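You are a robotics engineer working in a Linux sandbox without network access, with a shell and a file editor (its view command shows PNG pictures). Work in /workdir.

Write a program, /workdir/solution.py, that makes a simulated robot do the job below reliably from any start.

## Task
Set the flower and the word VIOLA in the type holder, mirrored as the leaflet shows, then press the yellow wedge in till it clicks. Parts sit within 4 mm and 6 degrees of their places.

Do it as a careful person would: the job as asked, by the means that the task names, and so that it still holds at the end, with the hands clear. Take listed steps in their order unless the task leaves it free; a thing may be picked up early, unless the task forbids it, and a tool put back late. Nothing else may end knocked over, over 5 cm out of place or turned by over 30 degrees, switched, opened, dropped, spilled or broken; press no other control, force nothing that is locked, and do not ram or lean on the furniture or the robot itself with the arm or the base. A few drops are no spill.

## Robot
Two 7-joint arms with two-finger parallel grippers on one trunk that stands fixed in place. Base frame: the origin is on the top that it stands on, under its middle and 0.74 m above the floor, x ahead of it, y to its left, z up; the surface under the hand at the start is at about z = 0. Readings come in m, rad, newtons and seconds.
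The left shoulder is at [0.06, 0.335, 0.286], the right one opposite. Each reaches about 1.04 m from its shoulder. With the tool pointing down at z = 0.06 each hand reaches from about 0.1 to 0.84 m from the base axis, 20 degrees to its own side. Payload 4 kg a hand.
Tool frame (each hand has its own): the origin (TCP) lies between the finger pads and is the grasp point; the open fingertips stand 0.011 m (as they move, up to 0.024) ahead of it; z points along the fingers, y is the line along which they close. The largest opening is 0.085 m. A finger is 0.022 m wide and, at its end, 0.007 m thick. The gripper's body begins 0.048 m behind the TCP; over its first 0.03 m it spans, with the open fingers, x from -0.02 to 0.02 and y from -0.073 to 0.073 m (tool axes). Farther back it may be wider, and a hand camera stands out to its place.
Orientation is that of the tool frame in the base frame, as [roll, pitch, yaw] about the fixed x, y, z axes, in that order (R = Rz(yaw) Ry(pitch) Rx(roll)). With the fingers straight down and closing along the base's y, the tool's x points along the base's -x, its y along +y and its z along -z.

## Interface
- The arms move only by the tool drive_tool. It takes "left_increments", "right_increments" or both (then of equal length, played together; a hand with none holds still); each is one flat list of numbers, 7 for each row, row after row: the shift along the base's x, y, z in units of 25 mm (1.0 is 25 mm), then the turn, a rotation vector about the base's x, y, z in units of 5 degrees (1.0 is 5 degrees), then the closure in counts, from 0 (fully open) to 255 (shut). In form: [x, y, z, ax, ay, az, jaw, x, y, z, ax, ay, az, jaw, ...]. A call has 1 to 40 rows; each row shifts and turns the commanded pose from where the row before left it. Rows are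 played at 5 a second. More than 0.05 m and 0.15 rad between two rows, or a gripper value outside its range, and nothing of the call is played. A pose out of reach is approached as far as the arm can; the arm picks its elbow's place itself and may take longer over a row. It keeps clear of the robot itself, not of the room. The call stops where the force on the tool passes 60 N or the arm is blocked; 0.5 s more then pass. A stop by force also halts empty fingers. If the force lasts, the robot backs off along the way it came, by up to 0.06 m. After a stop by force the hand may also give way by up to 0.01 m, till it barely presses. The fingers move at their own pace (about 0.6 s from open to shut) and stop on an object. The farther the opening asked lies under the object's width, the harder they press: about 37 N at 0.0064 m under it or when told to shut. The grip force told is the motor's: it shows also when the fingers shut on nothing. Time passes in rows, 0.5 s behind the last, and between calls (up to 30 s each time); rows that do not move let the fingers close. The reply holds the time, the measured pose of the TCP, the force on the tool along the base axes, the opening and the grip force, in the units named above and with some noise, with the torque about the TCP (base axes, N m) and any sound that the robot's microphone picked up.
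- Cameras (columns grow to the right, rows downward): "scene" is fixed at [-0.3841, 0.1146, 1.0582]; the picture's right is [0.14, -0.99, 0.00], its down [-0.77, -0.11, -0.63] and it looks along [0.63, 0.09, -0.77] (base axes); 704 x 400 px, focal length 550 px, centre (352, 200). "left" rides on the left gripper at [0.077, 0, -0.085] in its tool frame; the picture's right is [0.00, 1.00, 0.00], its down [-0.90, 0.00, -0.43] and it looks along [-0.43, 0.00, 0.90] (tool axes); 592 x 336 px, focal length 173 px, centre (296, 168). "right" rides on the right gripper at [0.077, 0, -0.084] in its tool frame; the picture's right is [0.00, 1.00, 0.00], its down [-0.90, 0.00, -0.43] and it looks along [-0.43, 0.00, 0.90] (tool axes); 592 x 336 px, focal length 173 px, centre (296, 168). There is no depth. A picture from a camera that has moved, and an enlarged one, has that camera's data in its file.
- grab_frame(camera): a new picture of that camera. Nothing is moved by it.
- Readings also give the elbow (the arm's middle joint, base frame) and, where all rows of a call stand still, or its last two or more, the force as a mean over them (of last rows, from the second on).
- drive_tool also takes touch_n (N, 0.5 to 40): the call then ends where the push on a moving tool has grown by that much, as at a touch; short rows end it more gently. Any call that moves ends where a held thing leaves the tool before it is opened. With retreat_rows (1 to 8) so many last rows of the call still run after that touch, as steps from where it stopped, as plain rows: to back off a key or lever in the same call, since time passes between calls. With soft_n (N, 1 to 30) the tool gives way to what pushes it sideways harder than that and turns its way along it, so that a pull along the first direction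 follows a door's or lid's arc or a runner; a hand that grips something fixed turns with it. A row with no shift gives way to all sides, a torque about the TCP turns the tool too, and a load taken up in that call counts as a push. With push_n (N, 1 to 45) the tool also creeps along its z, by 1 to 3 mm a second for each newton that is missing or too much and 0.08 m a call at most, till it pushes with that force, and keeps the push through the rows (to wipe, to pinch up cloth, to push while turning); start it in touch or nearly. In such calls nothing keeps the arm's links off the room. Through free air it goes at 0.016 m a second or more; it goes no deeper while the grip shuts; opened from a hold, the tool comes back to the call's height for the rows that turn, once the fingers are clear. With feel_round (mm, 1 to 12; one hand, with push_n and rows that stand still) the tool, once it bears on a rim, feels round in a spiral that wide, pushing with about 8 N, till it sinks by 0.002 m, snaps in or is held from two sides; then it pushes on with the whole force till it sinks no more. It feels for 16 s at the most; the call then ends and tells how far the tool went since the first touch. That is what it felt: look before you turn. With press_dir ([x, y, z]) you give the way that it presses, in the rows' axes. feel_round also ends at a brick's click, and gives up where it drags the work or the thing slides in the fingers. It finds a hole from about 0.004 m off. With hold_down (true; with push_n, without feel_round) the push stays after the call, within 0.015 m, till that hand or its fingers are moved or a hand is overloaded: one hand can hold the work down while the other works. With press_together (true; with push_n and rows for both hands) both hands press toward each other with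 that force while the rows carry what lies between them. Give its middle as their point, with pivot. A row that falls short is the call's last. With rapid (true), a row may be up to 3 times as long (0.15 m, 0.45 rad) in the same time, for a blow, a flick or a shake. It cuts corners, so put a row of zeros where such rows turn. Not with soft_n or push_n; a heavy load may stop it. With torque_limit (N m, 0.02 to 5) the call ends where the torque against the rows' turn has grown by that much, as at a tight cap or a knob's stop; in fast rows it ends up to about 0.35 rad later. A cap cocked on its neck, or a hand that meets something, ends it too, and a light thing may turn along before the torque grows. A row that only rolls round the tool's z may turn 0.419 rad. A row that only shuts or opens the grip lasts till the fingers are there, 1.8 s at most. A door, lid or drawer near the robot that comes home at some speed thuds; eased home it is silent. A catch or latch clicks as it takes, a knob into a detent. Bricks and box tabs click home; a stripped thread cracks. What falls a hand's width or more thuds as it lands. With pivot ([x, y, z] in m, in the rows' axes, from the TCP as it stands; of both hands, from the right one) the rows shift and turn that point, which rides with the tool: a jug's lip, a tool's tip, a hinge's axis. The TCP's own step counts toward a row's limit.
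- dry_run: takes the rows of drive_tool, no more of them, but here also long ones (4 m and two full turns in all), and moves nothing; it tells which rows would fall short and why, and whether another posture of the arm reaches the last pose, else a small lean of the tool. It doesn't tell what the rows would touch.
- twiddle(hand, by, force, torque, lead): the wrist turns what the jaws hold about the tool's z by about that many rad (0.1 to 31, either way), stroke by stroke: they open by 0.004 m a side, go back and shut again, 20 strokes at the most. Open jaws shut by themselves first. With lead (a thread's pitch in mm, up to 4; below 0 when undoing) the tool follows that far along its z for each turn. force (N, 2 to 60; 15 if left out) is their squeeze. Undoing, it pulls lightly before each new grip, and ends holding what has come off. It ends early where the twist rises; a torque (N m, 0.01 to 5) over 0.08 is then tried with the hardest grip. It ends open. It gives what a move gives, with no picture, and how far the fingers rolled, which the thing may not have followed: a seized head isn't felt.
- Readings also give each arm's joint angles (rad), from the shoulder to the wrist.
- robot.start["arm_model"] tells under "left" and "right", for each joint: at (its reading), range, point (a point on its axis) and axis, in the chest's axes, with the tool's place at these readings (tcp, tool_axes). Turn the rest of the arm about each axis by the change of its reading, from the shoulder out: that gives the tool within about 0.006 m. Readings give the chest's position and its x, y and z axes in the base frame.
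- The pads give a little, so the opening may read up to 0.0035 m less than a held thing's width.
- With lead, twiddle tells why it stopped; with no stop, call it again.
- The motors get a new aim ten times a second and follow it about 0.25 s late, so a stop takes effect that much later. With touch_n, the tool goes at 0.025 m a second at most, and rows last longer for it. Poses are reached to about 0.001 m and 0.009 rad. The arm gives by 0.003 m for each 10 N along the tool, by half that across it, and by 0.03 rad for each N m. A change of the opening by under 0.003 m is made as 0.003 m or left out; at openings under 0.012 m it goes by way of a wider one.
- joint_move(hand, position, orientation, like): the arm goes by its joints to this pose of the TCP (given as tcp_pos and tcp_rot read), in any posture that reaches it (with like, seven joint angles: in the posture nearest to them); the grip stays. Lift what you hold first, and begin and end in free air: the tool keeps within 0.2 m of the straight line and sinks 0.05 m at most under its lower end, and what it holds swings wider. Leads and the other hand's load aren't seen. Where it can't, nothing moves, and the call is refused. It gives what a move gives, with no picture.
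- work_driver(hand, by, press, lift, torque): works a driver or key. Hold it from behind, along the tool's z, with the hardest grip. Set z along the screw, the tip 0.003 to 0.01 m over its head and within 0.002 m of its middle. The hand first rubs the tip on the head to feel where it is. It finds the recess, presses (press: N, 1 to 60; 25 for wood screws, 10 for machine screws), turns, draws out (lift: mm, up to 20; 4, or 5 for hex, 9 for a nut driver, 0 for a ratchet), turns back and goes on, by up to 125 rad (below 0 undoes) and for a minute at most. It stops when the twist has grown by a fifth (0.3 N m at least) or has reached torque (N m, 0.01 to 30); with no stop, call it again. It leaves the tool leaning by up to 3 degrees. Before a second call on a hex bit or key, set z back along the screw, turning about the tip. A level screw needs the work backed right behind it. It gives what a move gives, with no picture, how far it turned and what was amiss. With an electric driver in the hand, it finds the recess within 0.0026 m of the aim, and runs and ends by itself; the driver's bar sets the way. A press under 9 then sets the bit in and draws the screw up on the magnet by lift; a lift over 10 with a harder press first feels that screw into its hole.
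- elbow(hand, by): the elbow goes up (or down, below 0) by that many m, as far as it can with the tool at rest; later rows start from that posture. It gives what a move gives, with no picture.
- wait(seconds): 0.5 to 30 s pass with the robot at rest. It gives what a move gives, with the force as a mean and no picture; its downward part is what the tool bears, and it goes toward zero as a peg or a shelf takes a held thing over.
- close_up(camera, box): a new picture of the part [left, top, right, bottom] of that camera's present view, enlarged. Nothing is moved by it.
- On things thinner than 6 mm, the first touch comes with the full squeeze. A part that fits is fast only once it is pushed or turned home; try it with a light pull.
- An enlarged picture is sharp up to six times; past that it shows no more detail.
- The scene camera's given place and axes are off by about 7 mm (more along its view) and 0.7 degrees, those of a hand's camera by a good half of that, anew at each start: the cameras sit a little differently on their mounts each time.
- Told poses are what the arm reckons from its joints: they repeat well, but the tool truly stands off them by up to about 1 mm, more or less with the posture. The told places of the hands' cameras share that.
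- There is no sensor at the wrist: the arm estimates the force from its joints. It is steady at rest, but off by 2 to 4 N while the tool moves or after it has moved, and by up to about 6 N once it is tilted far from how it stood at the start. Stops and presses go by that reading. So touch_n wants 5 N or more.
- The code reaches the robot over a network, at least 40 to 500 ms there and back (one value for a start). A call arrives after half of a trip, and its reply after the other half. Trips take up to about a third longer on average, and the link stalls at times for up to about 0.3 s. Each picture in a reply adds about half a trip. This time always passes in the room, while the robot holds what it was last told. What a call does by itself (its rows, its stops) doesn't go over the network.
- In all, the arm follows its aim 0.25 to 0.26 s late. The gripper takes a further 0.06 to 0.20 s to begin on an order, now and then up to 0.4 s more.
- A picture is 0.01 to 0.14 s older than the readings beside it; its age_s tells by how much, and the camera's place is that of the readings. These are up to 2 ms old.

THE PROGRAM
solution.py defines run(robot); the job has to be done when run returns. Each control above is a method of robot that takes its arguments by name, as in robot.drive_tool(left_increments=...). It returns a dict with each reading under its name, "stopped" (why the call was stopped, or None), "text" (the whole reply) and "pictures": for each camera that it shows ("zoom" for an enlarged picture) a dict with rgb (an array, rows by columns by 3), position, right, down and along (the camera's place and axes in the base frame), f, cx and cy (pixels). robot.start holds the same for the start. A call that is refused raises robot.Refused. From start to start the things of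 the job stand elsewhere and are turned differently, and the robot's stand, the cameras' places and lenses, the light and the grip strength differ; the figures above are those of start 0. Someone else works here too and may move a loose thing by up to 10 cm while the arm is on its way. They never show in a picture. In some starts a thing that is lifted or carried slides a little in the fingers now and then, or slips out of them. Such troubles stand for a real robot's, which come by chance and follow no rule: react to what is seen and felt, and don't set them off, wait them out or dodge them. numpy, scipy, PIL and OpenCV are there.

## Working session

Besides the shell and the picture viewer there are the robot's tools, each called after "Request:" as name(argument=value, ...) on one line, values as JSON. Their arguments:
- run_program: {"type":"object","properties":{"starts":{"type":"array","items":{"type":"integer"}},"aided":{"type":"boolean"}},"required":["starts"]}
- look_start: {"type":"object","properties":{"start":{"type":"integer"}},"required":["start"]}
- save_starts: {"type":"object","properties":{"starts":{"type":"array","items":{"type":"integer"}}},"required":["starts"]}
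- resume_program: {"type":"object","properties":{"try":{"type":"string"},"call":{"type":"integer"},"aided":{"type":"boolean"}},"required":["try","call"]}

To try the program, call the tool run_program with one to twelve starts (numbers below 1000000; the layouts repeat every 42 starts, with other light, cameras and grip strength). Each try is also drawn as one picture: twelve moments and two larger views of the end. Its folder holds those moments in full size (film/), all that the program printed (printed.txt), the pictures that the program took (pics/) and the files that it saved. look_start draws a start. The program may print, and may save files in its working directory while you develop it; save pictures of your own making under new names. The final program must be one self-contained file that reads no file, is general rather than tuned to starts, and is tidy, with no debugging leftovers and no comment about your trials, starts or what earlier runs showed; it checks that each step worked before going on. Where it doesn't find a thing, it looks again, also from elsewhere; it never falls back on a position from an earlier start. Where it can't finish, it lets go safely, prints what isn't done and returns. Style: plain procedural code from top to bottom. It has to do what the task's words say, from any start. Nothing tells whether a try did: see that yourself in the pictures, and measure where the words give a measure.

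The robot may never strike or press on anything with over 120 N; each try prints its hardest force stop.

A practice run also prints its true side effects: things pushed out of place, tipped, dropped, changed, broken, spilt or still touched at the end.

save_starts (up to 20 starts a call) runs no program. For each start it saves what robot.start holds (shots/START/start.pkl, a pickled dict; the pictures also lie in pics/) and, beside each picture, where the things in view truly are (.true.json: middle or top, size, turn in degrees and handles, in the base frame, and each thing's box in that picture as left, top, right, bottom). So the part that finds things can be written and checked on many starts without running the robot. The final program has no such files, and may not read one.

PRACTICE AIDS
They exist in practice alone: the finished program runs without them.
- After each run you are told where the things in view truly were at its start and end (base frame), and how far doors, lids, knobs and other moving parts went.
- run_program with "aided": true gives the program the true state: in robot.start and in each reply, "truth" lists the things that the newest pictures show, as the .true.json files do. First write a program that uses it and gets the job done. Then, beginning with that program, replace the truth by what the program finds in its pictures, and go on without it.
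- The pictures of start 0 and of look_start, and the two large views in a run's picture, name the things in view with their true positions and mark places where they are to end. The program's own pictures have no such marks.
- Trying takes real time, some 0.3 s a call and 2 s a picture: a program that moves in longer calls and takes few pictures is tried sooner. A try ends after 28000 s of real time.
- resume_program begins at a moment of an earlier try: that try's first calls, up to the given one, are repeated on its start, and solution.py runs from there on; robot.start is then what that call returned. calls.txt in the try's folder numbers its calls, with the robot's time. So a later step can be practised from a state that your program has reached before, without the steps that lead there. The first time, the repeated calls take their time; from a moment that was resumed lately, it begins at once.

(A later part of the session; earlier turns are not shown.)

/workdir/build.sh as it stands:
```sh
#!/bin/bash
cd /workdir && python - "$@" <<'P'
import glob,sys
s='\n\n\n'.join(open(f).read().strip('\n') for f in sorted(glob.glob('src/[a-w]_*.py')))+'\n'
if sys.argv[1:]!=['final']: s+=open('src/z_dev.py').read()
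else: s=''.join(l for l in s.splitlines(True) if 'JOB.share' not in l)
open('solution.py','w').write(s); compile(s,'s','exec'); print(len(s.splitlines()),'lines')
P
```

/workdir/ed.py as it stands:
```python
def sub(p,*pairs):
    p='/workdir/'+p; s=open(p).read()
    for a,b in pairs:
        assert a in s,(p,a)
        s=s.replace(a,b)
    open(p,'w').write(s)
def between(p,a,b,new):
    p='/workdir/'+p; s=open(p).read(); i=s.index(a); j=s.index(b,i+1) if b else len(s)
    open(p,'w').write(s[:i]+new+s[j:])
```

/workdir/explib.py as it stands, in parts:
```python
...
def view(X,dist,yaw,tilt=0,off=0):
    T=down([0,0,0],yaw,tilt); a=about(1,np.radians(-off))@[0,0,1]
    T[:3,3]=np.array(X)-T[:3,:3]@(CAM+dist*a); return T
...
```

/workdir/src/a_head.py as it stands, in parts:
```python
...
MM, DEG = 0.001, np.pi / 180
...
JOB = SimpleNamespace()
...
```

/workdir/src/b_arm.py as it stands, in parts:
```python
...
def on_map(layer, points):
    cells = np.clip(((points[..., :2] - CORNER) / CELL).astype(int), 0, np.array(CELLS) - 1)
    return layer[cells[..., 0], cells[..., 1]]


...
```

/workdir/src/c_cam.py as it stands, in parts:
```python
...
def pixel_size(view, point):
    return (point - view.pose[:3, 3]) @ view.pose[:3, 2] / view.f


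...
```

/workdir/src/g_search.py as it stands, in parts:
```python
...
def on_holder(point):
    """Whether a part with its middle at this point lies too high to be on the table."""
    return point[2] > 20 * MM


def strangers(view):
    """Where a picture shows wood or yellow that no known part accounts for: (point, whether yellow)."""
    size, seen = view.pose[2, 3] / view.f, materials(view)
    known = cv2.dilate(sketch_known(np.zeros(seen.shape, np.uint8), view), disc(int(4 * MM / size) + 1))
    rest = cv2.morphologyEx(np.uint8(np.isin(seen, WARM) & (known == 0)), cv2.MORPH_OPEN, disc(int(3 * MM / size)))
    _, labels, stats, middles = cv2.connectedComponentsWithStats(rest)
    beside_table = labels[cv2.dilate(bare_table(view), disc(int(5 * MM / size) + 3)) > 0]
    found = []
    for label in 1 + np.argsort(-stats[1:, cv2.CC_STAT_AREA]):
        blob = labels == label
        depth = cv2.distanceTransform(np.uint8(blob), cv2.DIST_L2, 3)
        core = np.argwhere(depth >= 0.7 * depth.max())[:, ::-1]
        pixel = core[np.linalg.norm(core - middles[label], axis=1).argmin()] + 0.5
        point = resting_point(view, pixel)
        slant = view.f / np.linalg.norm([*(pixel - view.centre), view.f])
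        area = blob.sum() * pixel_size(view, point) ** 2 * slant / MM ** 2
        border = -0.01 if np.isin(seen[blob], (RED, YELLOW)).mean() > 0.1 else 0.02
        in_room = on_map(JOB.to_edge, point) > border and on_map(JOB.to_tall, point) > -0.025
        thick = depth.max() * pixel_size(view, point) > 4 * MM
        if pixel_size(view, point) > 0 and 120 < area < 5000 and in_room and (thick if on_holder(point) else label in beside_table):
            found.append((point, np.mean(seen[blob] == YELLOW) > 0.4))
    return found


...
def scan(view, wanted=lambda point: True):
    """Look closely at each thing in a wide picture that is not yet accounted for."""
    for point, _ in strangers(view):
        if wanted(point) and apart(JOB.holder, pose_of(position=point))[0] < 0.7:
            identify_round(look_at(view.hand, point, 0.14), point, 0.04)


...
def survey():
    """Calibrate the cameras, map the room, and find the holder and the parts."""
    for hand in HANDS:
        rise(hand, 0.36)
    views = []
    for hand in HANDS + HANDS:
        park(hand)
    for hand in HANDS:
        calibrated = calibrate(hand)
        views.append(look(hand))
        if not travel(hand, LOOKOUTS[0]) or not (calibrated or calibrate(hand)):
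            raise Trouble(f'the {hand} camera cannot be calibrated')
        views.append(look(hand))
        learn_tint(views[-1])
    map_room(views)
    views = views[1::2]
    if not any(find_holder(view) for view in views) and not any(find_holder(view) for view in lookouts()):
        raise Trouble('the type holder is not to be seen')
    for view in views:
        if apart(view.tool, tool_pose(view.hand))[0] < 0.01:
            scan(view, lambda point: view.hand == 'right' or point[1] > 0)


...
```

```bash
cd /workdir && cat src/z_dev.py && diff -r src /tmp/src_bak6
```

```text
# ================= DEV ONLY
import pickle as _pk, time as _tm, warnings as _wn
_wn.simplefilter('ignore',UserWarning)
_LOG=[]; _OUT=None
_NM={'flower':'flower block','wedge':'yellow wedge','holder':'type holder',**{c:f'letter {c.lower()} block' for c in 'VIOLATF'}}
def dbg(*a):
    if _OUT: print('%6.1f'%JOB.reading['t'],*a,file=_OUT,flush=True)
def _wrap(name,show=None,pre=None):
    f=globals()[name]
    def g(*a,**k):
        if pre: dbg('>',name,pre(*a,**k))
        t=_tm.process_time(); r=f(*a,**k)
        if show:
            try: dbg(name,show(r,*a,**k),'cpu %.1f'%(_tm.process_time()-t) if _tm.process_time()-t>2 else '')
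            except Exception as e: dbg(name,'dbgerr',repr(e))
        return r
    globals()[name]=g
def _ps(T):
    if T is None: return None
    return '(%.1f %.1f %.1f|%.1f %.1f %.1f)'%(*(T[:3,3]*1000),*Rotation.from_matrix(T[:3,:3]).as_euler('xyz',degrees=True))
def _pv(T):
    return '(%.1f %.1f %.1f|%.1f %.1f %.1f)'%(*(T[:3,3]*1000),*Rotation.from_matrix(T[:3,:3]).as_rotvec(degrees=True))
def _tr(name,pose):
    t=_TR.get(_NM[name])
    if t is None or pose is None: return ''
    yaw=(np.degrees(np.arctan2(pose[1,1],pose[0,1]))-90-t['yaw']+90)%180-90
    return 'TE(%.1f %.1f|%.1f) z%.1f'%(*((pose[:2,3]-t['centre'][:2])*1000),yaw,t['centre'][2]*1000)
def _look(r,hand,box=None):
    r.truth=_TR.copy(); r.t=JOB.reading['t']; r.gap=gap_of(hand); r.name='%d%s'%(len(_LOG),hand[0]); r.reading={k:v for k,v in JOB.reading.items() if k.startswith(('left','right')) or k=='t'}
    r.ctx={k:_pk.loads(_pk.dumps(getattr(JOB,k,None))) for k in ('places','holder','set','held')}; r.who=_who(); _LOG.append(r); return r.name,r.who
def _who():
    import sys; f=sys._getframe(); n=[]
    while f: n.append(f.f_code.co_name); f=f.f_back
    return [x for x in n if x not in ('g','_who','_look','look','look_at')][0]
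_TR={}
class _Rob:
    def __init__(s,r): s._r=r
    def __getattr__(s,n):
        f=getattr(s._r,n)
        if n=='start' and _RESUME:
            s0=_pk.load(open('/workdir/shots/1037/start.pkl','rb')); return {**s0,**{k:v for k,v in f.items() if k!='pictures'}}
        if n in('start','Refused'): return f
        def g(**k):
            try: r=f(**k)
            except s._r.Refused as e: dbg('REFUSED',n,e); raise
            if 'truth' in r and r.get('pictures'): _TR.clear(); _TR.update({t['name']:t for t in r['truth']})
            ex=[l[:170] for l in r['text'].split('\n') if 'joints allow' not in l and 'times; it has' not in l and 'every row is' not in l and 'changed by as much' not in l and 'taken' not in l and l and not l.startswith(('left_','right_','t:','chest','truth'))]
            if ex: dbg('   TEXT',n,ex)
            if n=='joint_move':
                dq=np.array(r[k['hand']+'_joint angles'])-k['like']
                if np.abs(dq).max()>0.15: dbg('   DQ',dq.round(2))
            return r
        return g
def _tilt(T): return round(np.degrees(np.arccos(min(1,-T[2,2])))*np.sign(T[2,0]))
def _sh(): return [_pv(x) if np.ndim(x)==2 else round(float(x),2) for x in JOB.share]
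_wrap('look',_look)
_wrap('drive',lambda r,h,goal,*a,**k:(h[0],'z%.1f'%(goal[2,3]*1000),'err',((tool_pose(h)-goal)[:3,3]*1000).round(1).tolist(),'F',JOB.reading[h+'_contact_force'],'gap',gap_of(h),'STOP' if JOB.reading['stopped'] else '',k))
_wrap('set_jaws',lambda r,h,g:(h[0],round(g*1000,1),gap_of(h),JOB.reading[h+'_finger_force']))
_wrap('travel',lambda r,h,q:(h[0],r,q.round(2).tolist(),_ps(tool_pose(h))))
_wrap('route',lambda r,h,q,a:None if r is None else len(r))
_wrap('calibrate',lambda r,h:(h,r,_pv(between(MOUNT,JOB.mounts[h]))))
_wrap('next_move',lambda m,n:'NOPLAN' if m is None else (n,m.hand,'sets' if m.sets else 'BLIND' if m.grip.blind else 'STAGE',round(m.grip.width*1000),_tilt(m.start@m.grip.pose),_tilt(m.goal@m.grip.pose),_ps(m.start),_ps(m.goal),round(float(m.cost),1)))
_wrap('take',lambda r,n,m:(n,r))
_wrap('seat',lambda r,m:r)
_wrap('set_down',lambda r,m:r)
_wrap('lower',lambda r,g:round(r*1000,1))
_wrap('measure_held',lambda r:(_sh(),_tr(JOB.held.name,tool_pose(JOB.held.hand)@JOB.held.pose)))
_wrap('fit_holder',lambda r,*a:(r,_sh(),_ps(JOB.holder),_tr('holder',JOB.holder)))
_wrap('seen_set',lambda r,v,n,l:(n,bool(r),_sh(),_tr('holder',JOB.holder)))
_wrap('recognise',lambda r,v,p,k:(r[1],len(k),round(r[0]*1e6),round(float(agreement(v,r[1],r[2])),2),round(float(fit_part(v,r[1],r[2],np.zeros(6))[1]),2)))
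_ident=identify
def identify(view,point,yellow):
    old=dict(JOB.places); r=_ident(view,point,yellow)
    dbg('identify',(point[:2]*1000).round().tolist(),yellow,r,[(n,_ps(p),round(float(agreement(view,n,p)),2),_tr(n,p)) for n,p in JOB.places.items() if old.get(n) is not p])
    return r
_wrap('identify_on_line',lambda r,v,n:(n,_ps(JOB.places.get(n)),_tr(n,JOB.places.get(n))))
for _n in ('put_aside','review','inspect','let_go','press_wedge','search'): _wrap(_n,None,lambda *a:a)
_DROP=False; _TOP=False
_lower=lower; _dropped=set()
def lower(goal):
    name=JOB.held.name; rng=np.random.default_rng(int(JOB.robot.start['pictures']['scene']['rgb'].sum())%100000+LINE.index(name))
    if _DROP and name not in _dropped and on_holder(goal[:3,3]) and rng.random()<0.45:
        _dropped.add(name); hand=JOB.held.hand; low=goal@np.linalg.inv(JOB.held.pose)
        drive(hand,shifted(low,np.r_[rng.normal(0,0.006,2),rng.uniform(0.04,0.08)])); dbg('> FORCEDROP')
        set_jaws(hand,JOB.held.grip.width+0.008); set_jaws(hand,0)
    if _TOP and not _dropped and LINE.index(name)>=(3,5,6,6)[int(JOB.robot.start['pictures']['scene']['rgb'].sum())%4] and on_holder(goal[:3,3]):
        _dropped.add(name); hand=JOB.held.hand; low=goal@np.linalg.inv(JOB.held.pose)
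        drive(hand,shifted(low,JOB.holder[:3,:3]@np.r_[rng.uniform(0.022,0.045),rng.normal(0,0.003),0.075]))
        drive(hand,shifted(JOB.aims[hand],-UP*rng.uniform(0.025,0.043))); dbg('> FORCEDROP')
        set_jaws(hand,JOB.held.grip.width+0.008); rise(hand,0.135); set_jaws(hand,0); return 0.08
    return _lower(goal)
_LEAF=True
_take=take
def take(name,move):
    r=_take(name,move); seed=int(JOB.robot.start['pictures']['scene']['rgb'].sum())%100000
    if _LEAF and r and name not in _dropped and name in (LINE[seed%6],'wedge'):
        _dropped.add(name); rng=np.random.default_rng(seed+LINE.index(name)); hand=JOB.held.hand
        lf=[x.truth['leaflet'] for x in _LOG if 'leaflet' in x.truth and np.hypot(*x.truth['leaflet']['centre'][:2])<0.75][0]
        R=about(2,lf['yaw']*DEG); n=R[:,1]*np.sign(R[:,1]@np.array(lf['centre'])); c=np.array(lf['centre'])*[1,1,0]
        for _ in range(40):
            p=c-n*(0.0965+rng.uniform(0.001,0.012))+R[:,0]*rng.uniform(-0.18,0.18)+UP*rng.uniform(0.035,0.05)
            low=pose_of(about(2,np.arctan2(n[1],n[0])+rng.uniform(-0.5,0.5))@about(1,np.pi-rng.uniform(0,0.4)),p)
            q=postures(hand,above(low))
            if len(q)==0: continue
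            q=q[(clearance(hand,q,0.03,0.05,JOB.parked[other_hand(hand)]).min(1)>0.005)&(joint_room(hand,q)>0.3)]
            if len(q) and travel(hand,q[np.abs(q-joints_of(hand)).sum(1).argmin()]) and holding():
                drive(hand,low,0.01); dbg('> FORCEDROP'); set_jaws(hand,JOB.held.grip.width+0.008); rise(hand,0.135); set_jaws(hand,0); return False
            if not holding(): return False
    return r
_RESUME=False
if _RESUME:
    _survey=survey
    def survey():
        _survey(); vars(JOB).update(_pk.load(open('/workdir/map1037.pkl','rb'))); JOB.set=list(LINE[:6]); JOB.places={n:p for n,p in JOB.places.items() if n in 'TF'}
_SHIFT=False
_next=next_move; _shifted=set()
def next_move(name):
    rng=np.random.default_rng(int(JOB.robot.start['pictures']['scene']['rgb'].sum())%100000+7*LINE.index(name))
    if _SHIFT and name not in _shifted and rng.random()<0.4:
        _shifted.add(name); a=rng.choice([0,np.pi,rng.uniform(0,6.3),rng.uniform(0,6.3)]); d=rng.uniform(0.015,0.08); t=rng.choice([0,rng.uniform(-0.2,0.2)])
        JOB.holder=JOB.holder@twist([d*np.cos(a),d*np.sin(a),0,0,0,t]); dbg('> SHIFTED',round(d*np.cos(a)*1000),round(d*np.sin(a)*1000),round(t/DEG))
    return _next(name)
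_run=run
def run(robot):
    global _OUT
    _OUT=open('out.txt','w')
    try: _run(_Rob(robot))
    finally: dbg('END cpu',round(_tm.process_time())); _pk.dump((_LOG,robot.start,{k:v for k,v in vars(JOB).items() if k!='robot'}),open('log.pkl','wb'))
diff -r src/b_arm.py /tmp/src_bak6/b_arm.py
97,109d96
< def room_round(centres, radii, floor):
<     """For each set of balls, the room beyond the safety margins to the walls, tall things and the floor given.
< 
<     The margin to tall things fades towards the table, so that a part at the leaflet's foot can be taken.
<     """
<     heights = centres[..., 2] - radii
<     margins = np.clip(heights / 10, 0, 0.008)
<     feet = centres - LEAN * np.minimum(centres[..., 2:], TALL_THINGS) * JOB.back
<     to_tall = np.maximum(on_map(JOB.to_tall, centres), on_map(JOB.to_tall, feet) / np.hypot(1, LEAN))
<     return np.stack([on_map(JOB.to_wall, centres) - radii - 0.01,
<                      np.maximum(to_tall - radii, heights - TALL_THINGS) - margins, heights - floor], -1).min(-2)
< 
< 
120a108
>     heights = centres[..., 2] - radii
121a110,111
>     feet = centres - LEAN * np.minimum(centres[..., 2:], TALL_THINGS) * JOB.back
>     to_tall = np.maximum(on_map(JOB.to_tall, centres), on_map(JOB.to_tall, feet) / np.hypot(1, LEAN))
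123c113,116
<                             (gaps_to(upper_arm, tool) - balls[:, 3]).min(1) - 0.006, room_round(centres, radii, floor)])
---
>                             (gaps_to(upper_arm, tool) - balls[:, 3]).min(1) - 0.006,
>                             (on_map(JOB.to_wall, centres) - radii).min(1) - 0.01,
>                             np.maximum(to_tall - radii, heights - TALL_THINGS).min(1) - 0.008,
>                             heights.min(1) - floor])
diff -r src/d_room.py /tmp/src_bak6/d_room.py
53c53
<     JOB.to_tall = (ndimage.distance_transform_edt(tall == 0) - ndimage.distance_transform_edt(tall)) * CELL
---
>     JOB.to_tall = ndimage.distance_transform_edt(tall == 0) * CELL
diff -r src/g_search.py /tmp/src_bak6/g_search.py
37c37
<         in_room = on_map(JOB.to_edge, point) > border and on_map(JOB.to_tall, point) > -0.025
---
>         in_room = pixel_size(view, point) > 0 and on_map(JOB.to_edge, point) > border and on_map(JOB.to_tall, point) > 0
39c39
<         if pixel_size(view, point) > 0 and 120 < area < 5000 and in_room and (thick if on_holder(point) else label in beside_table):
---
>         if 120 < area < 5000 and in_room and (thick if on_holder(point) else label in beside_table):
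diff -r src/h_plan.py /tmp/src_bak6/h_plan.py
163c163
<     The jaws rather shut along the y of the pose; after each miss, the other direction is preferred.
---
>     The jaws rather shut across the channel; after each miss, the other direction is preferred.
171,173c171
<             low, balls = pose @ grip.pose, tool_balls(grip.width + PLAY)
<             clear = room_round(apply(low, balls[:, :3]), balls[:, 3], 0).min() > 0
<             if clear and finger_room(name, low, grip) > 1.5 * MM:
---
>             if finger_room(name, pose @ grip.pose, grip) > 1.5 * MM:
179,181c177,178
<     """A move that only picks up a part which lies askew, square to the holder or, far from it, the table; or None."""
<     middle, table = JOB.places[name][:3, 3], np.column_stack([JOB.back, np.cross(UP, JOB.back), UP])
<     pose = pose_of(JOB.holder[:3, :3] if gaps_to(holder_solids(), middle[None]) < 0.04 else table, middle)
---
>     """A move that only picks up a part which lies askew; or None."""
>     pose = pose_of(JOB.holder[:3, :3], JOB.places[name][:3, 3])
diff -r src/z_dev.py /tmp/src_bak6/z_dev.py
41,42d40
<         if n=='start' and _RESUME:
<             s0=_pk.load(open('/workdir/shots/1037/start.pkl','rb')); return {**s0,**{k:v for k,v in f.items() if k!='pictures'}}
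93,115d90
< _LEAF=True
< _take=take
< def take(name,move):
<     r=_take(name,move); seed=int(JOB.robot.start['pictures']['scene']['rgb'].sum())%100000
<     if _LEAF and r and name not in _dropped and name in (LINE[seed%6],'wedge'):
<         _dropped.add(name); rng=np.random.default_rng(seed+LINE.index(name)); hand=JOB.held.hand
<         lf=[x.truth['leaflet'] for x in _LOG if 'leaflet' in x.truth and np.hypot(*x.truth['leaflet']['centre'][:2])<0.75][0]
<         R=about(2,lf['yaw']*DEG); n=R[:,1]*np.sign(R[:,1]@np.array(lf['centre'])); c=np.array(lf['centre'])*[1,1,0]
<         for _ in range(40):
<             p=c-n*(0.0965+rng.uniform(0.001,0.012))+R[:,0]*rng.uniform(-0.18,0.18)+UP*rng.uniform(0.035,0.05)
<             low=pose_of(about(2,np.arctan2(n[1],n[0])+rng.uniform(-0.5,0.5))@about(1,np.pi-rng.uniform(0,0.4)),p)
<             q=postures(hand,above(low))
<             if len(q)==0: continue
<             q=q[(clearance(hand,q,0.03,0.05,JOB.parked[other_hand(hand)]).min(1)>0.005)&(joint_room(hand,q)>0.3)]
<             if len(q) and travel(hand,q[np.abs(q-joints_of(hand)).sum(1).argmin()]) and holding():
<                 drive(hand,low,0.01); dbg('> FORCEDROP'); set_jaws(hand,JOB.held.grip.width+0.008); rise(hand,0.135); set_jaws(hand,0); return False
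<             if not holding(): return False
<     return r
< _RESUME=False
< if _RESUME:
<     _survey=survey
<     def survey():
<         _survey(); vars(JOB).update(_pk.load(open('/workdir/map1037.pkl','rb'))); JOB.set=list(LINE[:6]); JOB.places={n:p for n,p in JOB.places.items() if n in 'TF'}
```

```bash
cd /workdir && python - <<'P'
from ed import sub
sub('src/g_search.py',("""        thick = depth.max() * pixel_size(view, point) > 4 * MM
        if pixel_size(view, point) > 0 and 120 < area < 5000 and in_room and (thick if on_holder(point) else label in beside_table):
""","""        thick = depth.max() * pixel_size(view, point) > 4 * MM
        sized = pixel_size(view, point) > 0 and 120 < area < 5000
        if sized and in_room and (thick if on_holder(point) else label in beside_table):
"""))
P
./build.sh; cat t59.py; python t59.py 2>&1 | tail -60 | cut -c1-200
```

```text
1623 lines
from v1 import *
from multiprocessing import Pool
import warnings; warnings.simplefilter('ignore')
def one(run):
    L=restore(run); old=JOB.to_tall.copy(); JOB.to_tall=old-ndimage.distance_transform_edt(old<=0)*CELL*(old.min()>=0); out=[]
    T={}
    for v in L:
        T.update(v.truth)
        if v.who in('survey','search','lookouts','scan','look_again') and v.ctx['holder'] is not None or v.who=='survey':
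            setctx(v)
            if JOB.holder is None: JOB.holder=[x.ctx['holder'] for x in L if x.who=='scan'][0]; JOB.places={}; JOB.set=[]
            for p,y in strangers(v):
                if on_map(old,p)<=0:
                    d=min((np.linalg.norm(p[:2]-q['centre'][:2]),k) for k,q in T.items() if 'block' in k or 'wedge' in k)
                    if d[0]>0.02:
                        r=''
                        if v.f>300 or v.who=='look_again':
                            b=dict(JOB.places); JOB.earlier={}; identify(v,p,y); r=[n for n in JOB.places if JOB.places[n] is not b.get(n)]
                        out.append((run,v.name,v.who,(p*1000).round().tolist(),bool(y),r))
    return out
if __name__=='__main__':
    runs=[os.path.basename(d) for p in ('026','028','030','032','033','040') for d in sorted(glob.glob(f'runs/{p}_*'))]
    A=sum(Pool(2).map(one,runs),[]); print(len(runs),len(A))
    for a in A[:25]: print(a)
53 48
('026_start87', '2l', 'survey', [509.0, -242.0, 13.0], False, '')
('026_start87', '48l', 'lookouts', [509.0, -242.0, 13.0], False, '')
('026_start90', '30l', 'scan', [-304.0, -268.0, 13.0], True, [])
('026_start90', '36r', 'scan', [-316.0, -241.0, 13.0], True, [])
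('026_start90', '37r', 'scan', [-325.0, -242.0, 13.0], True, [])
('028_start82', '50l', 'lookouts', [519.0, -339.0, 13.0], False, '')
('028_start83', '1l', 'survey', [610.0, -215.0, 13.0], False, '')
('030_start100', '41l', 'lookouts', [438.0, -304.0, 13.0], False, '')
('030_start100', '53l', 'lookouts', [439.0, -303.0, 13.0], False, '')
('030_start103', '1l', 'survey', [545.0, -324.0, 13.0], False, '')
('030_start103', '2l', 'survey', [543.0, -321.0, 13.0], False, '')
('030_start103', '28l', 'lookouts', [545.0, -330.0, 13.0], False, '')
('030_start103', '30l', 'lookouts', [545.0, -330.0, 13.0], False, '')
('030_start103', '54l', 'lookouts', [543.0, -322.0, 13.0], False, '')
('030_start104', '1l', 'survey', [428.0, -471.0, 13.0], False, '')
('030_start104', '30l', 'lookouts', [428.0, -479.0, 13.0], False, '')
('030_start104', '52l', 'lookouts', [428.0, -480.0, 13.0], False, '')
('032_start106', '5r', 'survey', [-304.0, -219.0, 13.0], False, '')
('032_start106', '16r', 'scan', [-307.0, -219.0, 13.0], True, [])
('032_start106', '17r', 'scan', [-311.0, -219.0, 13.0], True, [])
('032_start109', '1l', 'survey', [540.0, -339.0, 13.0], False, '')
('032_start109', '42l', 'lookouts', [539.0, -347.0, 13.0], False, '')
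('032_start109', '48l', 'lookouts', [538.0, -341.0, 13.0], False, '')
('032_start109', '50l', 'search', [538.0, -341.0, 13.0], False, '')
('032_start109', '64l', 'lookouts', [540.0, -354.0, 13.0], False, '')
```

```bash
cd /workdir && python - <<'P'
from ed import sub
sub('src/g_search.py',("""            scan(view, lambda point: view.hand == 'right' or point[1] > 0)
""","""            scan(view, lambda point: on_map(JOB.to_tall, point) > 0 and (view.hand == 'right' or point[1] > 0))
"""))
P
./build.sh; sed -i 's/for a in A\[:25\]: print(a)/print([a for a in A if a[5]]); print(sum(a[5]==[] for a in A))/' t59.py; python t59.py | cut -c1-600; grep -n 'scan(\|identify_round(\|strangers(' src/[a-w]*.py
```

```text
1623 lines
53 48
[]
8
src/g_search.py:20:def strangers(view):
src/g_search.py:71:def identify_round(view, middle, radius):
src/g_search.py:75:        fresh = [(point, yellow) for point, yellow in strangers(view) if np.linalg.norm(point - middle) < radius
src/g_search.py:93:def scan(view, wanted=lambda point: True):
src/g_search.py:95:    for point, _ in strangers(view):
src/g_search.py:97:            identify_round(look_at(view.hand, point, 0.14), point, 0.04)
src/g_search.py:127:            scan(view, lambda point: on_map(JOB.to_tall, point) > 0 and (view.hand == 'right' or point[1] > 0))
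src/g_search.py:133:        scan(look(hand))
src/g_search.py:141:        scan(view)
src/i_work.py:30:    identify_round(view, middle, 0.07)
```

Request:
run_program(starts=[124,127,128,129,130,131,132,133], aided=true)

```text
start 124: the program ran to its end; ended at 404 s after 251 calls; force stops 0; side effects: none; picture: runs/041_start124/film.png
truly, at the start (base frame, m): type holder middle [0.238, -0.12, 0.014], turned -90.0 degrees; flower block middle [0.368, -0.135, 0.013], turned 30.0 degrees; letter v block middle [0.334, -0.068, 0.013], turned -100.0 degrees; letter i block middle [0.407, -0.379, 0.013], turned 119.0 degrees; letter o block middle [0.299, 0.152, 0.013], turned -66.0 degrees; letter l block middle [0.408, 0.021, 0.013], turned -17.0 degrees; letter a block middle [0.167, -0.142, 0.013], turned -111.0 degrees; yellow wedge middle [0.333, -0.206, 0.008], turned -136.0 degrees; leaflet middle [0.56, -0.122, 0.133], turned -86.0 degrees; letter t block middle [0.228, 0.09, 0.013], turned -86.0 degrees; letter f block middle [0.228, -0.33, 0.013], turned -96.0 degrees
truly, at the end (base frame, m): type holder middle [0.238, -0.12, 0.014], turned -90.0 degrees; flower block middle [0.238, -0.176, 0.029], turned -90.0 degrees; letter v block middle [0.238, -0.155, 0.029], turned -90.0 degrees; letter i block middle [0.238, -0.138, 0.029], turned 90.0 degrees; letter o block middle [0.238, -0.121, 0.029], turned -90.0 degrees; letter l block middle [0.238, -0.101, 0.029], turned -90.0 degrees; letter a block middle [0.238, -0.081, 0.029], turned -90.0 degrees; yellow wedge middle [0.238, -0.061, 0.031], turned -90.0 degrees
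The A slipped out of the fingers and is sought again.
The wedge slipped out of the fingers and is sought again.
The line is set and the wedge has clicked.

start 127: the program ran to its end; ended at 521 s after 355 calls; force stops 0; side effects: none; picture: runs/041_start127/film.png
truly, at the start (base frame, m): type holder middle [0.293, 0.128, 0.014], turned 37.0 degrees; flower block middle [0.359, 0.335, 0.013], turned 13.0 degrees; letter v block middle [0.2, 0.324, 0.013], turned 129.0 degrees; letter i block middle [0.317, 0.368, 0.013], turned -40.0 degrees; letter o block middle [0.383, 0.252, 0.013], turned 35.0 degrees; letter l block middle [0.239, 0.232, 0.013], turned -123.0 degrees; letter a block middle [0.083, 0.142, 0.013], turned -68.0 degrees; yellow wedge middle [0.23, 0.403, 0.008], turned -9.0 degrees; letter t block middle [0.437, 0.398, 0.013], turned -131.0 degrees; leaflet middle [0.604, 0.063, 0.133], turned -129.0 degrees; letter f block middle [0.14, 0.1, 0.013], turned -141.0 degrees
truly, at the end (base frame, m): type holder middle [0.293, 0.128, 0.014], turned 37.0 degrees; flower block middle [0.338, 0.161, 0.029], turned 36.0 degrees; letter v block middle [0.321, 0.148, 0.029], turned 36.0 degrees; letter i block middle [0.308, 0.139, 0.029], turned -144.0 degrees; letter o block middle [0.293, 0.128, 0.029], turned 36.0 degrees; letter l block middle [0.277, 0.116, 0.029], turned 36.0 degrees; letter a block middle [0.262, 0.105, 0.029], turned 36.0 degrees; yellow wedge middle [0.245, 0.093, 0.031], turned -144.0 degrees
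The flower slipped out of the fingers and is sought again.
The flower slipped out of the fingers and is sought again.
The flower slipped out of the fingers and is sought again.
The wedge slipped out of the fingers and is sought again.
The line is set and the wedge has clicked.

start 128: the program ran to its end; ended at 562 s after 364 calls; force stops 0; side effects: none; picture: runs/041_start128/film.png
truly, at the start (base frame, m): type holder middle [0.153, -0.058, 0.014], turned -92.0 degrees; flower block middle [0.378, -0.002, 0.013], turned -21.0 degrees; letter v block middle [0.257, 0.09, 0.013], turned -11.0 degrees; letter i block middle [0.086, -0.249, 0.013], turned 154.0 degrees; letter o block middle [0.239, -0.258, 0.013], turned -34.0 degrees; letter l block middle [0.157, -0.379, 0.013], turned -145.0 degrees; letter a block middle [0.289, -0.061, 0.013], turned -156.0 degrees; yellow wedge middle [0.238, -0.176, 0.008], turned 0.0 degrees; leaflet middle [0.546, -0.091, 0.133], turned -84.0 degrees; letter f block middle [0.178, -0.28, 0.013], turned -96.0 degrees
truly, at the end (base frame, m): type holder middle [0.153, -0.058, 0.014], turned -92.0 degrees; flower block middle [0.15, -0.115, 0.029], turned -92.0 degrees; letter v block middle [0.151, -0.093, 0.029], turned -92.0 degrees; letter i block middle [0.152, -0.077, 0.029], turned 88.0 degrees; letter o block middle [0.152, -0.059, 0.029], turned -92.0 degrees; letter l block middle [0.154, -0.039, 0.029], turned -92.0 degrees; letter a block middle [0.155, -0.02, 0.029], turned -93.0 degrees; yellow wedge middle [0.155, 0.001, 0.031], turned 88.0 degrees
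The V slipped out of the fingers and is sought again.
The L slipped out of the fingers and is sought again.
The L slipped out of the fingers and is sought again.
The wedge slipped out of the fingers and is sought again.
The line is set and the wedge has clicked.

start 129: the program ran to its end; ended at 469 s after 269 calls; force stops 0; side effects: none; picture: runs/041_start129/film.png
truly, at the start (base frame, m): type holder middle [0.14, 0.035, 0.014], turned -89.0 degrees; flower block middle [0.181, 0.292, 0.013], turned -130.0 degrees; letter v block middle [0.243, 0.071, 0.013], turned 16.0 degrees; letter i block middle [0.23, 0.001, 0.013], turned -117.0 degrees; letter o block middle [0.367, 0.179, 0.013], turned -47.0 degrees; letter l block middle [0.272, -0.189, 0.013], turned 74.0 degrees; letter a block middle [0.163, -0.108, 0.013], turned 92.0 degrees; yellow wedge middle [0.38, 0.118, 0.008], turned -131.0 degrees; leaflet middle [0.548, -0.03, 0.133], turned -85.0 degrees; letter f block middle [0.228, -0.23, 0.013], turned -96.0 degrees; letter t block middle [0.228, 0.19, 0.013], turned -86.0 degrees
truly, at the end (base frame, m): type holder middle [0.14, 0.035, 0.014], turned -89.0 degrees; flower block middle [0.141, -0.022, 0.029], turned -89.0 degrees; letter v block middle [0.14, 0.0, 0.029], turned -89.0 degrees; letter i block middle [0.141, 0.016, 0.029], turned -89.0 degrees; letter o block middle [0.14, 0.034, 0.029], turned 91.0 degrees; letter l block middle [0.139, 0.054, 0.029], turned -89.0 degrees; letter a block middle [0.139, 0.073, 0.029], turned -89.0 degrees; yellow wedge middle [0.139, 0.094, 0.031], turned 92.0 degrees
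The O slipped out of the fingers and is sought again.
The wedge slipped out of the fingers and is sought again.
The line is set and the wedge has clicked.

start 130: the program ran to its end; ended at 534 s after 299 calls; force stops 0; side effects: none; picture: runs/041_start130/film.png
truly, at the start (base frame, m): type holder middle [0.19, 0.112, 0.014], turned -96.0 degrees; flower block middle [0.089, 0.121, 0.013], turned -172.0 degrees; letter v block middle [0.35, 0.345, 0.013], turned -35.0 degrees; letter i block middle [0.372, 0.182, 0.013], turned -156.0 degrees; letter o block middle [0.197, 0.272, 0.013], turned 76.0 degrees; letter l block middle [0.302, 0.158, 0.013], turned -27.0 degrees; letter a block middle [0.317, 0.252, 0.013], turned 160.0 degrees; yellow wedge middle [0.092, -0.019, 0.008], turned -1.0 degrees; leaflet middle [0.529, 0.087, 0.133], turned -94.0 degrees; letter f block middle [0.178, -0.08, 0.013], turned -96.0 degrees; letter t block middle [0.178, 0.34, 0.013], turned -86.0 degrees
truly, at the end (base frame, m): type holder middle [0.19, 0.112, 0.014], turned -96.0 degrees; flower block middle [0.184, 0.056, 0.029], turned -96.0 degrees; letter v block middle [0.186, 0.078, 0.029], turned -96.0 degrees; letter i block middle [0.188, 0.094, 0.029], turned -96.0 degrees; letter o block middle [0.189, 0.112, 0.029], turned 84.0 degrees; letter l block middle [0.192, 0.132, 0.029], turned -96.0 degrees; letter a block middle [0.194, 0.151, 0.029], turned -96.0 degrees; yellow wedge middle [0.196, 0.171, 0.031], turned 84.0 degrees
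The A slipped out of the fingers and is sought again.
The wedge slipped out of the fingers and is sought again.
The line is set and the wedge has clicked.

start 131: the program ran to its end; ended at 720 s after 360 calls; force stops 0; side effects: none; picture: runs/041_start131/film.png
truly, at the start (base frame, m): type holder middle [0.32, -0.164, 0.014], turned -180.0 degrees; flower block middle [0.202, -0.022, 0.013], turned -30.0 degrees; letter v block middle [0.194, 0.203, 0.013], turned 4.0 degrees; letter i block middle [0.373, -0.254, 0.013], turned 153.0 degrees; letter o block middle [0.281, -0.002, 0.013], turned -54.0 degrees; letter l block middle [0.256, 0.089, 0.013], turned 79.0 degrees; letter a block middle [0.323, -0.254, 0.013], turned 82.0 degrees; yellow wedge middle [0.079, -0.107, 0.008], turned 145.0 degrees; leaflet middle [0.574, -0.102, 0.133], turned -91.0 degrees; letter f block middle [0.178, -0.28, 0.013], turned -96.0 degrees
truly, at the end (base frame, m): type holder middle [0.32, -0.164, 0.014], turned -180.0 degrees; flower block middle [0.264, -0.164, 0.029], turned -180.0 degrees; letter v block middle [0.285, -0.164, 0.029], turned -180.0 degrees; letter i block middle [0.302, -0.164, 0.029], turned -180.0 degrees; letter o block middle [0.319, -0.164, 0.029], turned 0.0 degrees; letter l block middle [0.339, -0.164, 0.029], turned -180.0 degrees; letter a block middle [0.359, -0.164, 0.029], turned 180.0 degrees; yellow wedge middle [0.379, -0.164, 0.031], turned 0.0 degrees
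The L slipped out of the fingers and is sought again.
The wedge slipped out of the fingers and is sought again.
The line is set and the wedge has clicked.

start 132: the program ran to its end; ended at 481 s after 316 calls; force stops 0; side effects: none; picture: runs/041_start132/film.png
truly, at the start (base frame, m): type holder middle [0.271, 0.225, 0.014], turned -134.0 degrees; flower block middle [0.469, 0.221, 0.013], turned 118.0 degrees; letter v block middle [0.407, 0.186, 0.013], turned -90.0 degrees; letter i block middle [0.187, 0.104, 0.013], turned 70.0 degrees; letter o block middle [0.52, 0.317, 0.013], turned 105.0 degrees; letter l block middle [0.233, 0.052, 0.013], turned -87.0 degrees; letter a block middle [0.326, 0.108, 0.013], turned 13.0 degrees; yellow wedge middle [0.202, 0.295, 0.008], turned 55.0 degrees; leaflet middle [0.516, 0.013, 0.133], turned -143.0 degrees; letter t block middle [0.437, 0.398, 0.013], turned -131.0 degrees; letter f block middle [0.14, 0.1, 0.013], turned -141.0 degrees
truly, at the end (base frame, m): type holder middle [0.271, 0.225, 0.014], turned -134.0 degrees; flower block middle [0.232, 0.184, 0.029], turned -134.0 degrees; letter v block middle [0.247, 0.2, 0.029], turned -134.0 degrees; letter i block middle [0.258, 0.212, 0.029], turned 46.0 degrees; letter o block middle [0.271, 0.224, 0.029], turned 46.0 degrees; letter l block middle [0.285, 0.238, 0.029], turned -134.0 degrees; letter a block middle [0.298, 0.252, 0.029], turned -134.0 degrees; yellow wedge middle [0.312, 0.267, 0.031], turned 46.0 degrees
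The V slipped out of the fingers and is sought again.
The wedge slipped out of the fingers and is sought again.
The line is set and the wedge has clicked.

start 133: the program ran to its end; ended at 444 s after 269 calls; force stops 0; side effects: none; picture: runs/041_start133/film.png
truly, at the start (base frame, m): type holder middle [0.223, 0.421, 0.014], turned 51.0 degrees; flower block middle [0.298, 0.248, 0.013], turned 69.0 degrees; letter v block middle [0.438, 0.08, 0.013], turned -115.0 degrees; letter i block middle [0.413, 0.22, 0.013], turned -165.0 degrees; letter o block middle [0.349, 0.126, 0.013], turned 6.0 degrees; letter l block middle [0.303, 0.321, 0.013], turned 86.0 degrees; letter a block middle [0.198, 0.122, 0.013], turned 11.0 degrees; yellow wedge middle [0.126, 0.177, 0.008], turned 147.0 degrees; letter t block middle [0.437, 0.397, 0.013], turned -131.0 degrees; leaflet middle [0.599, 0.02, 0.133], turned -131.0 degrees; letter f block middle [0.14, 0.1, 0.013], turned -141.0 degrees
truly, at the end (base frame, m): type holder middle [0.223, 0.421, 0.014], turned 51.0 degrees; flower block middle [0.258, 0.465, 0.029], turned 51.0 degrees; letter v block middle [0.245, 0.448, 0.029], turned 51.0 degrees; letter i block middle [0.235, 0.435, 0.029], turned -129.0 degrees; letter o block middle [0.224, 0.422, 0.029], turned 51.0 degrees; letter l block middle [0.212, 0.406, 0.029], turned 51.0 degrees; letter a block middle [0.2, 0.391, 0.029], turned 51.0 degrees; yellow wedge middle [0.186, 0.375, 0.031], turned 51.0 degrees
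The A slipped out of the fingers and is sought again.
The wedge slipped out of the fingers and is sought again.
The line is set and the wedge has clicked.
```

```bash
cd /workdir && sed -i 's/^_LEAF=True/_LEAF=False/' src/z_dev.py && ./build.sh final && awk 'length>120' solution.py | wc -l; grep -niE 'truth|dbg|pickle|open\(' solution.py; cp solution.py /tmp/solution_final_v3.py; rm -rf /tmp/src_bak7; cp -r src /tmp/src_bak7; python -m pyflakes solution.py 2>&1 | head
```

```text
1490 lines
0
python3.13: No module named pyflakes
```

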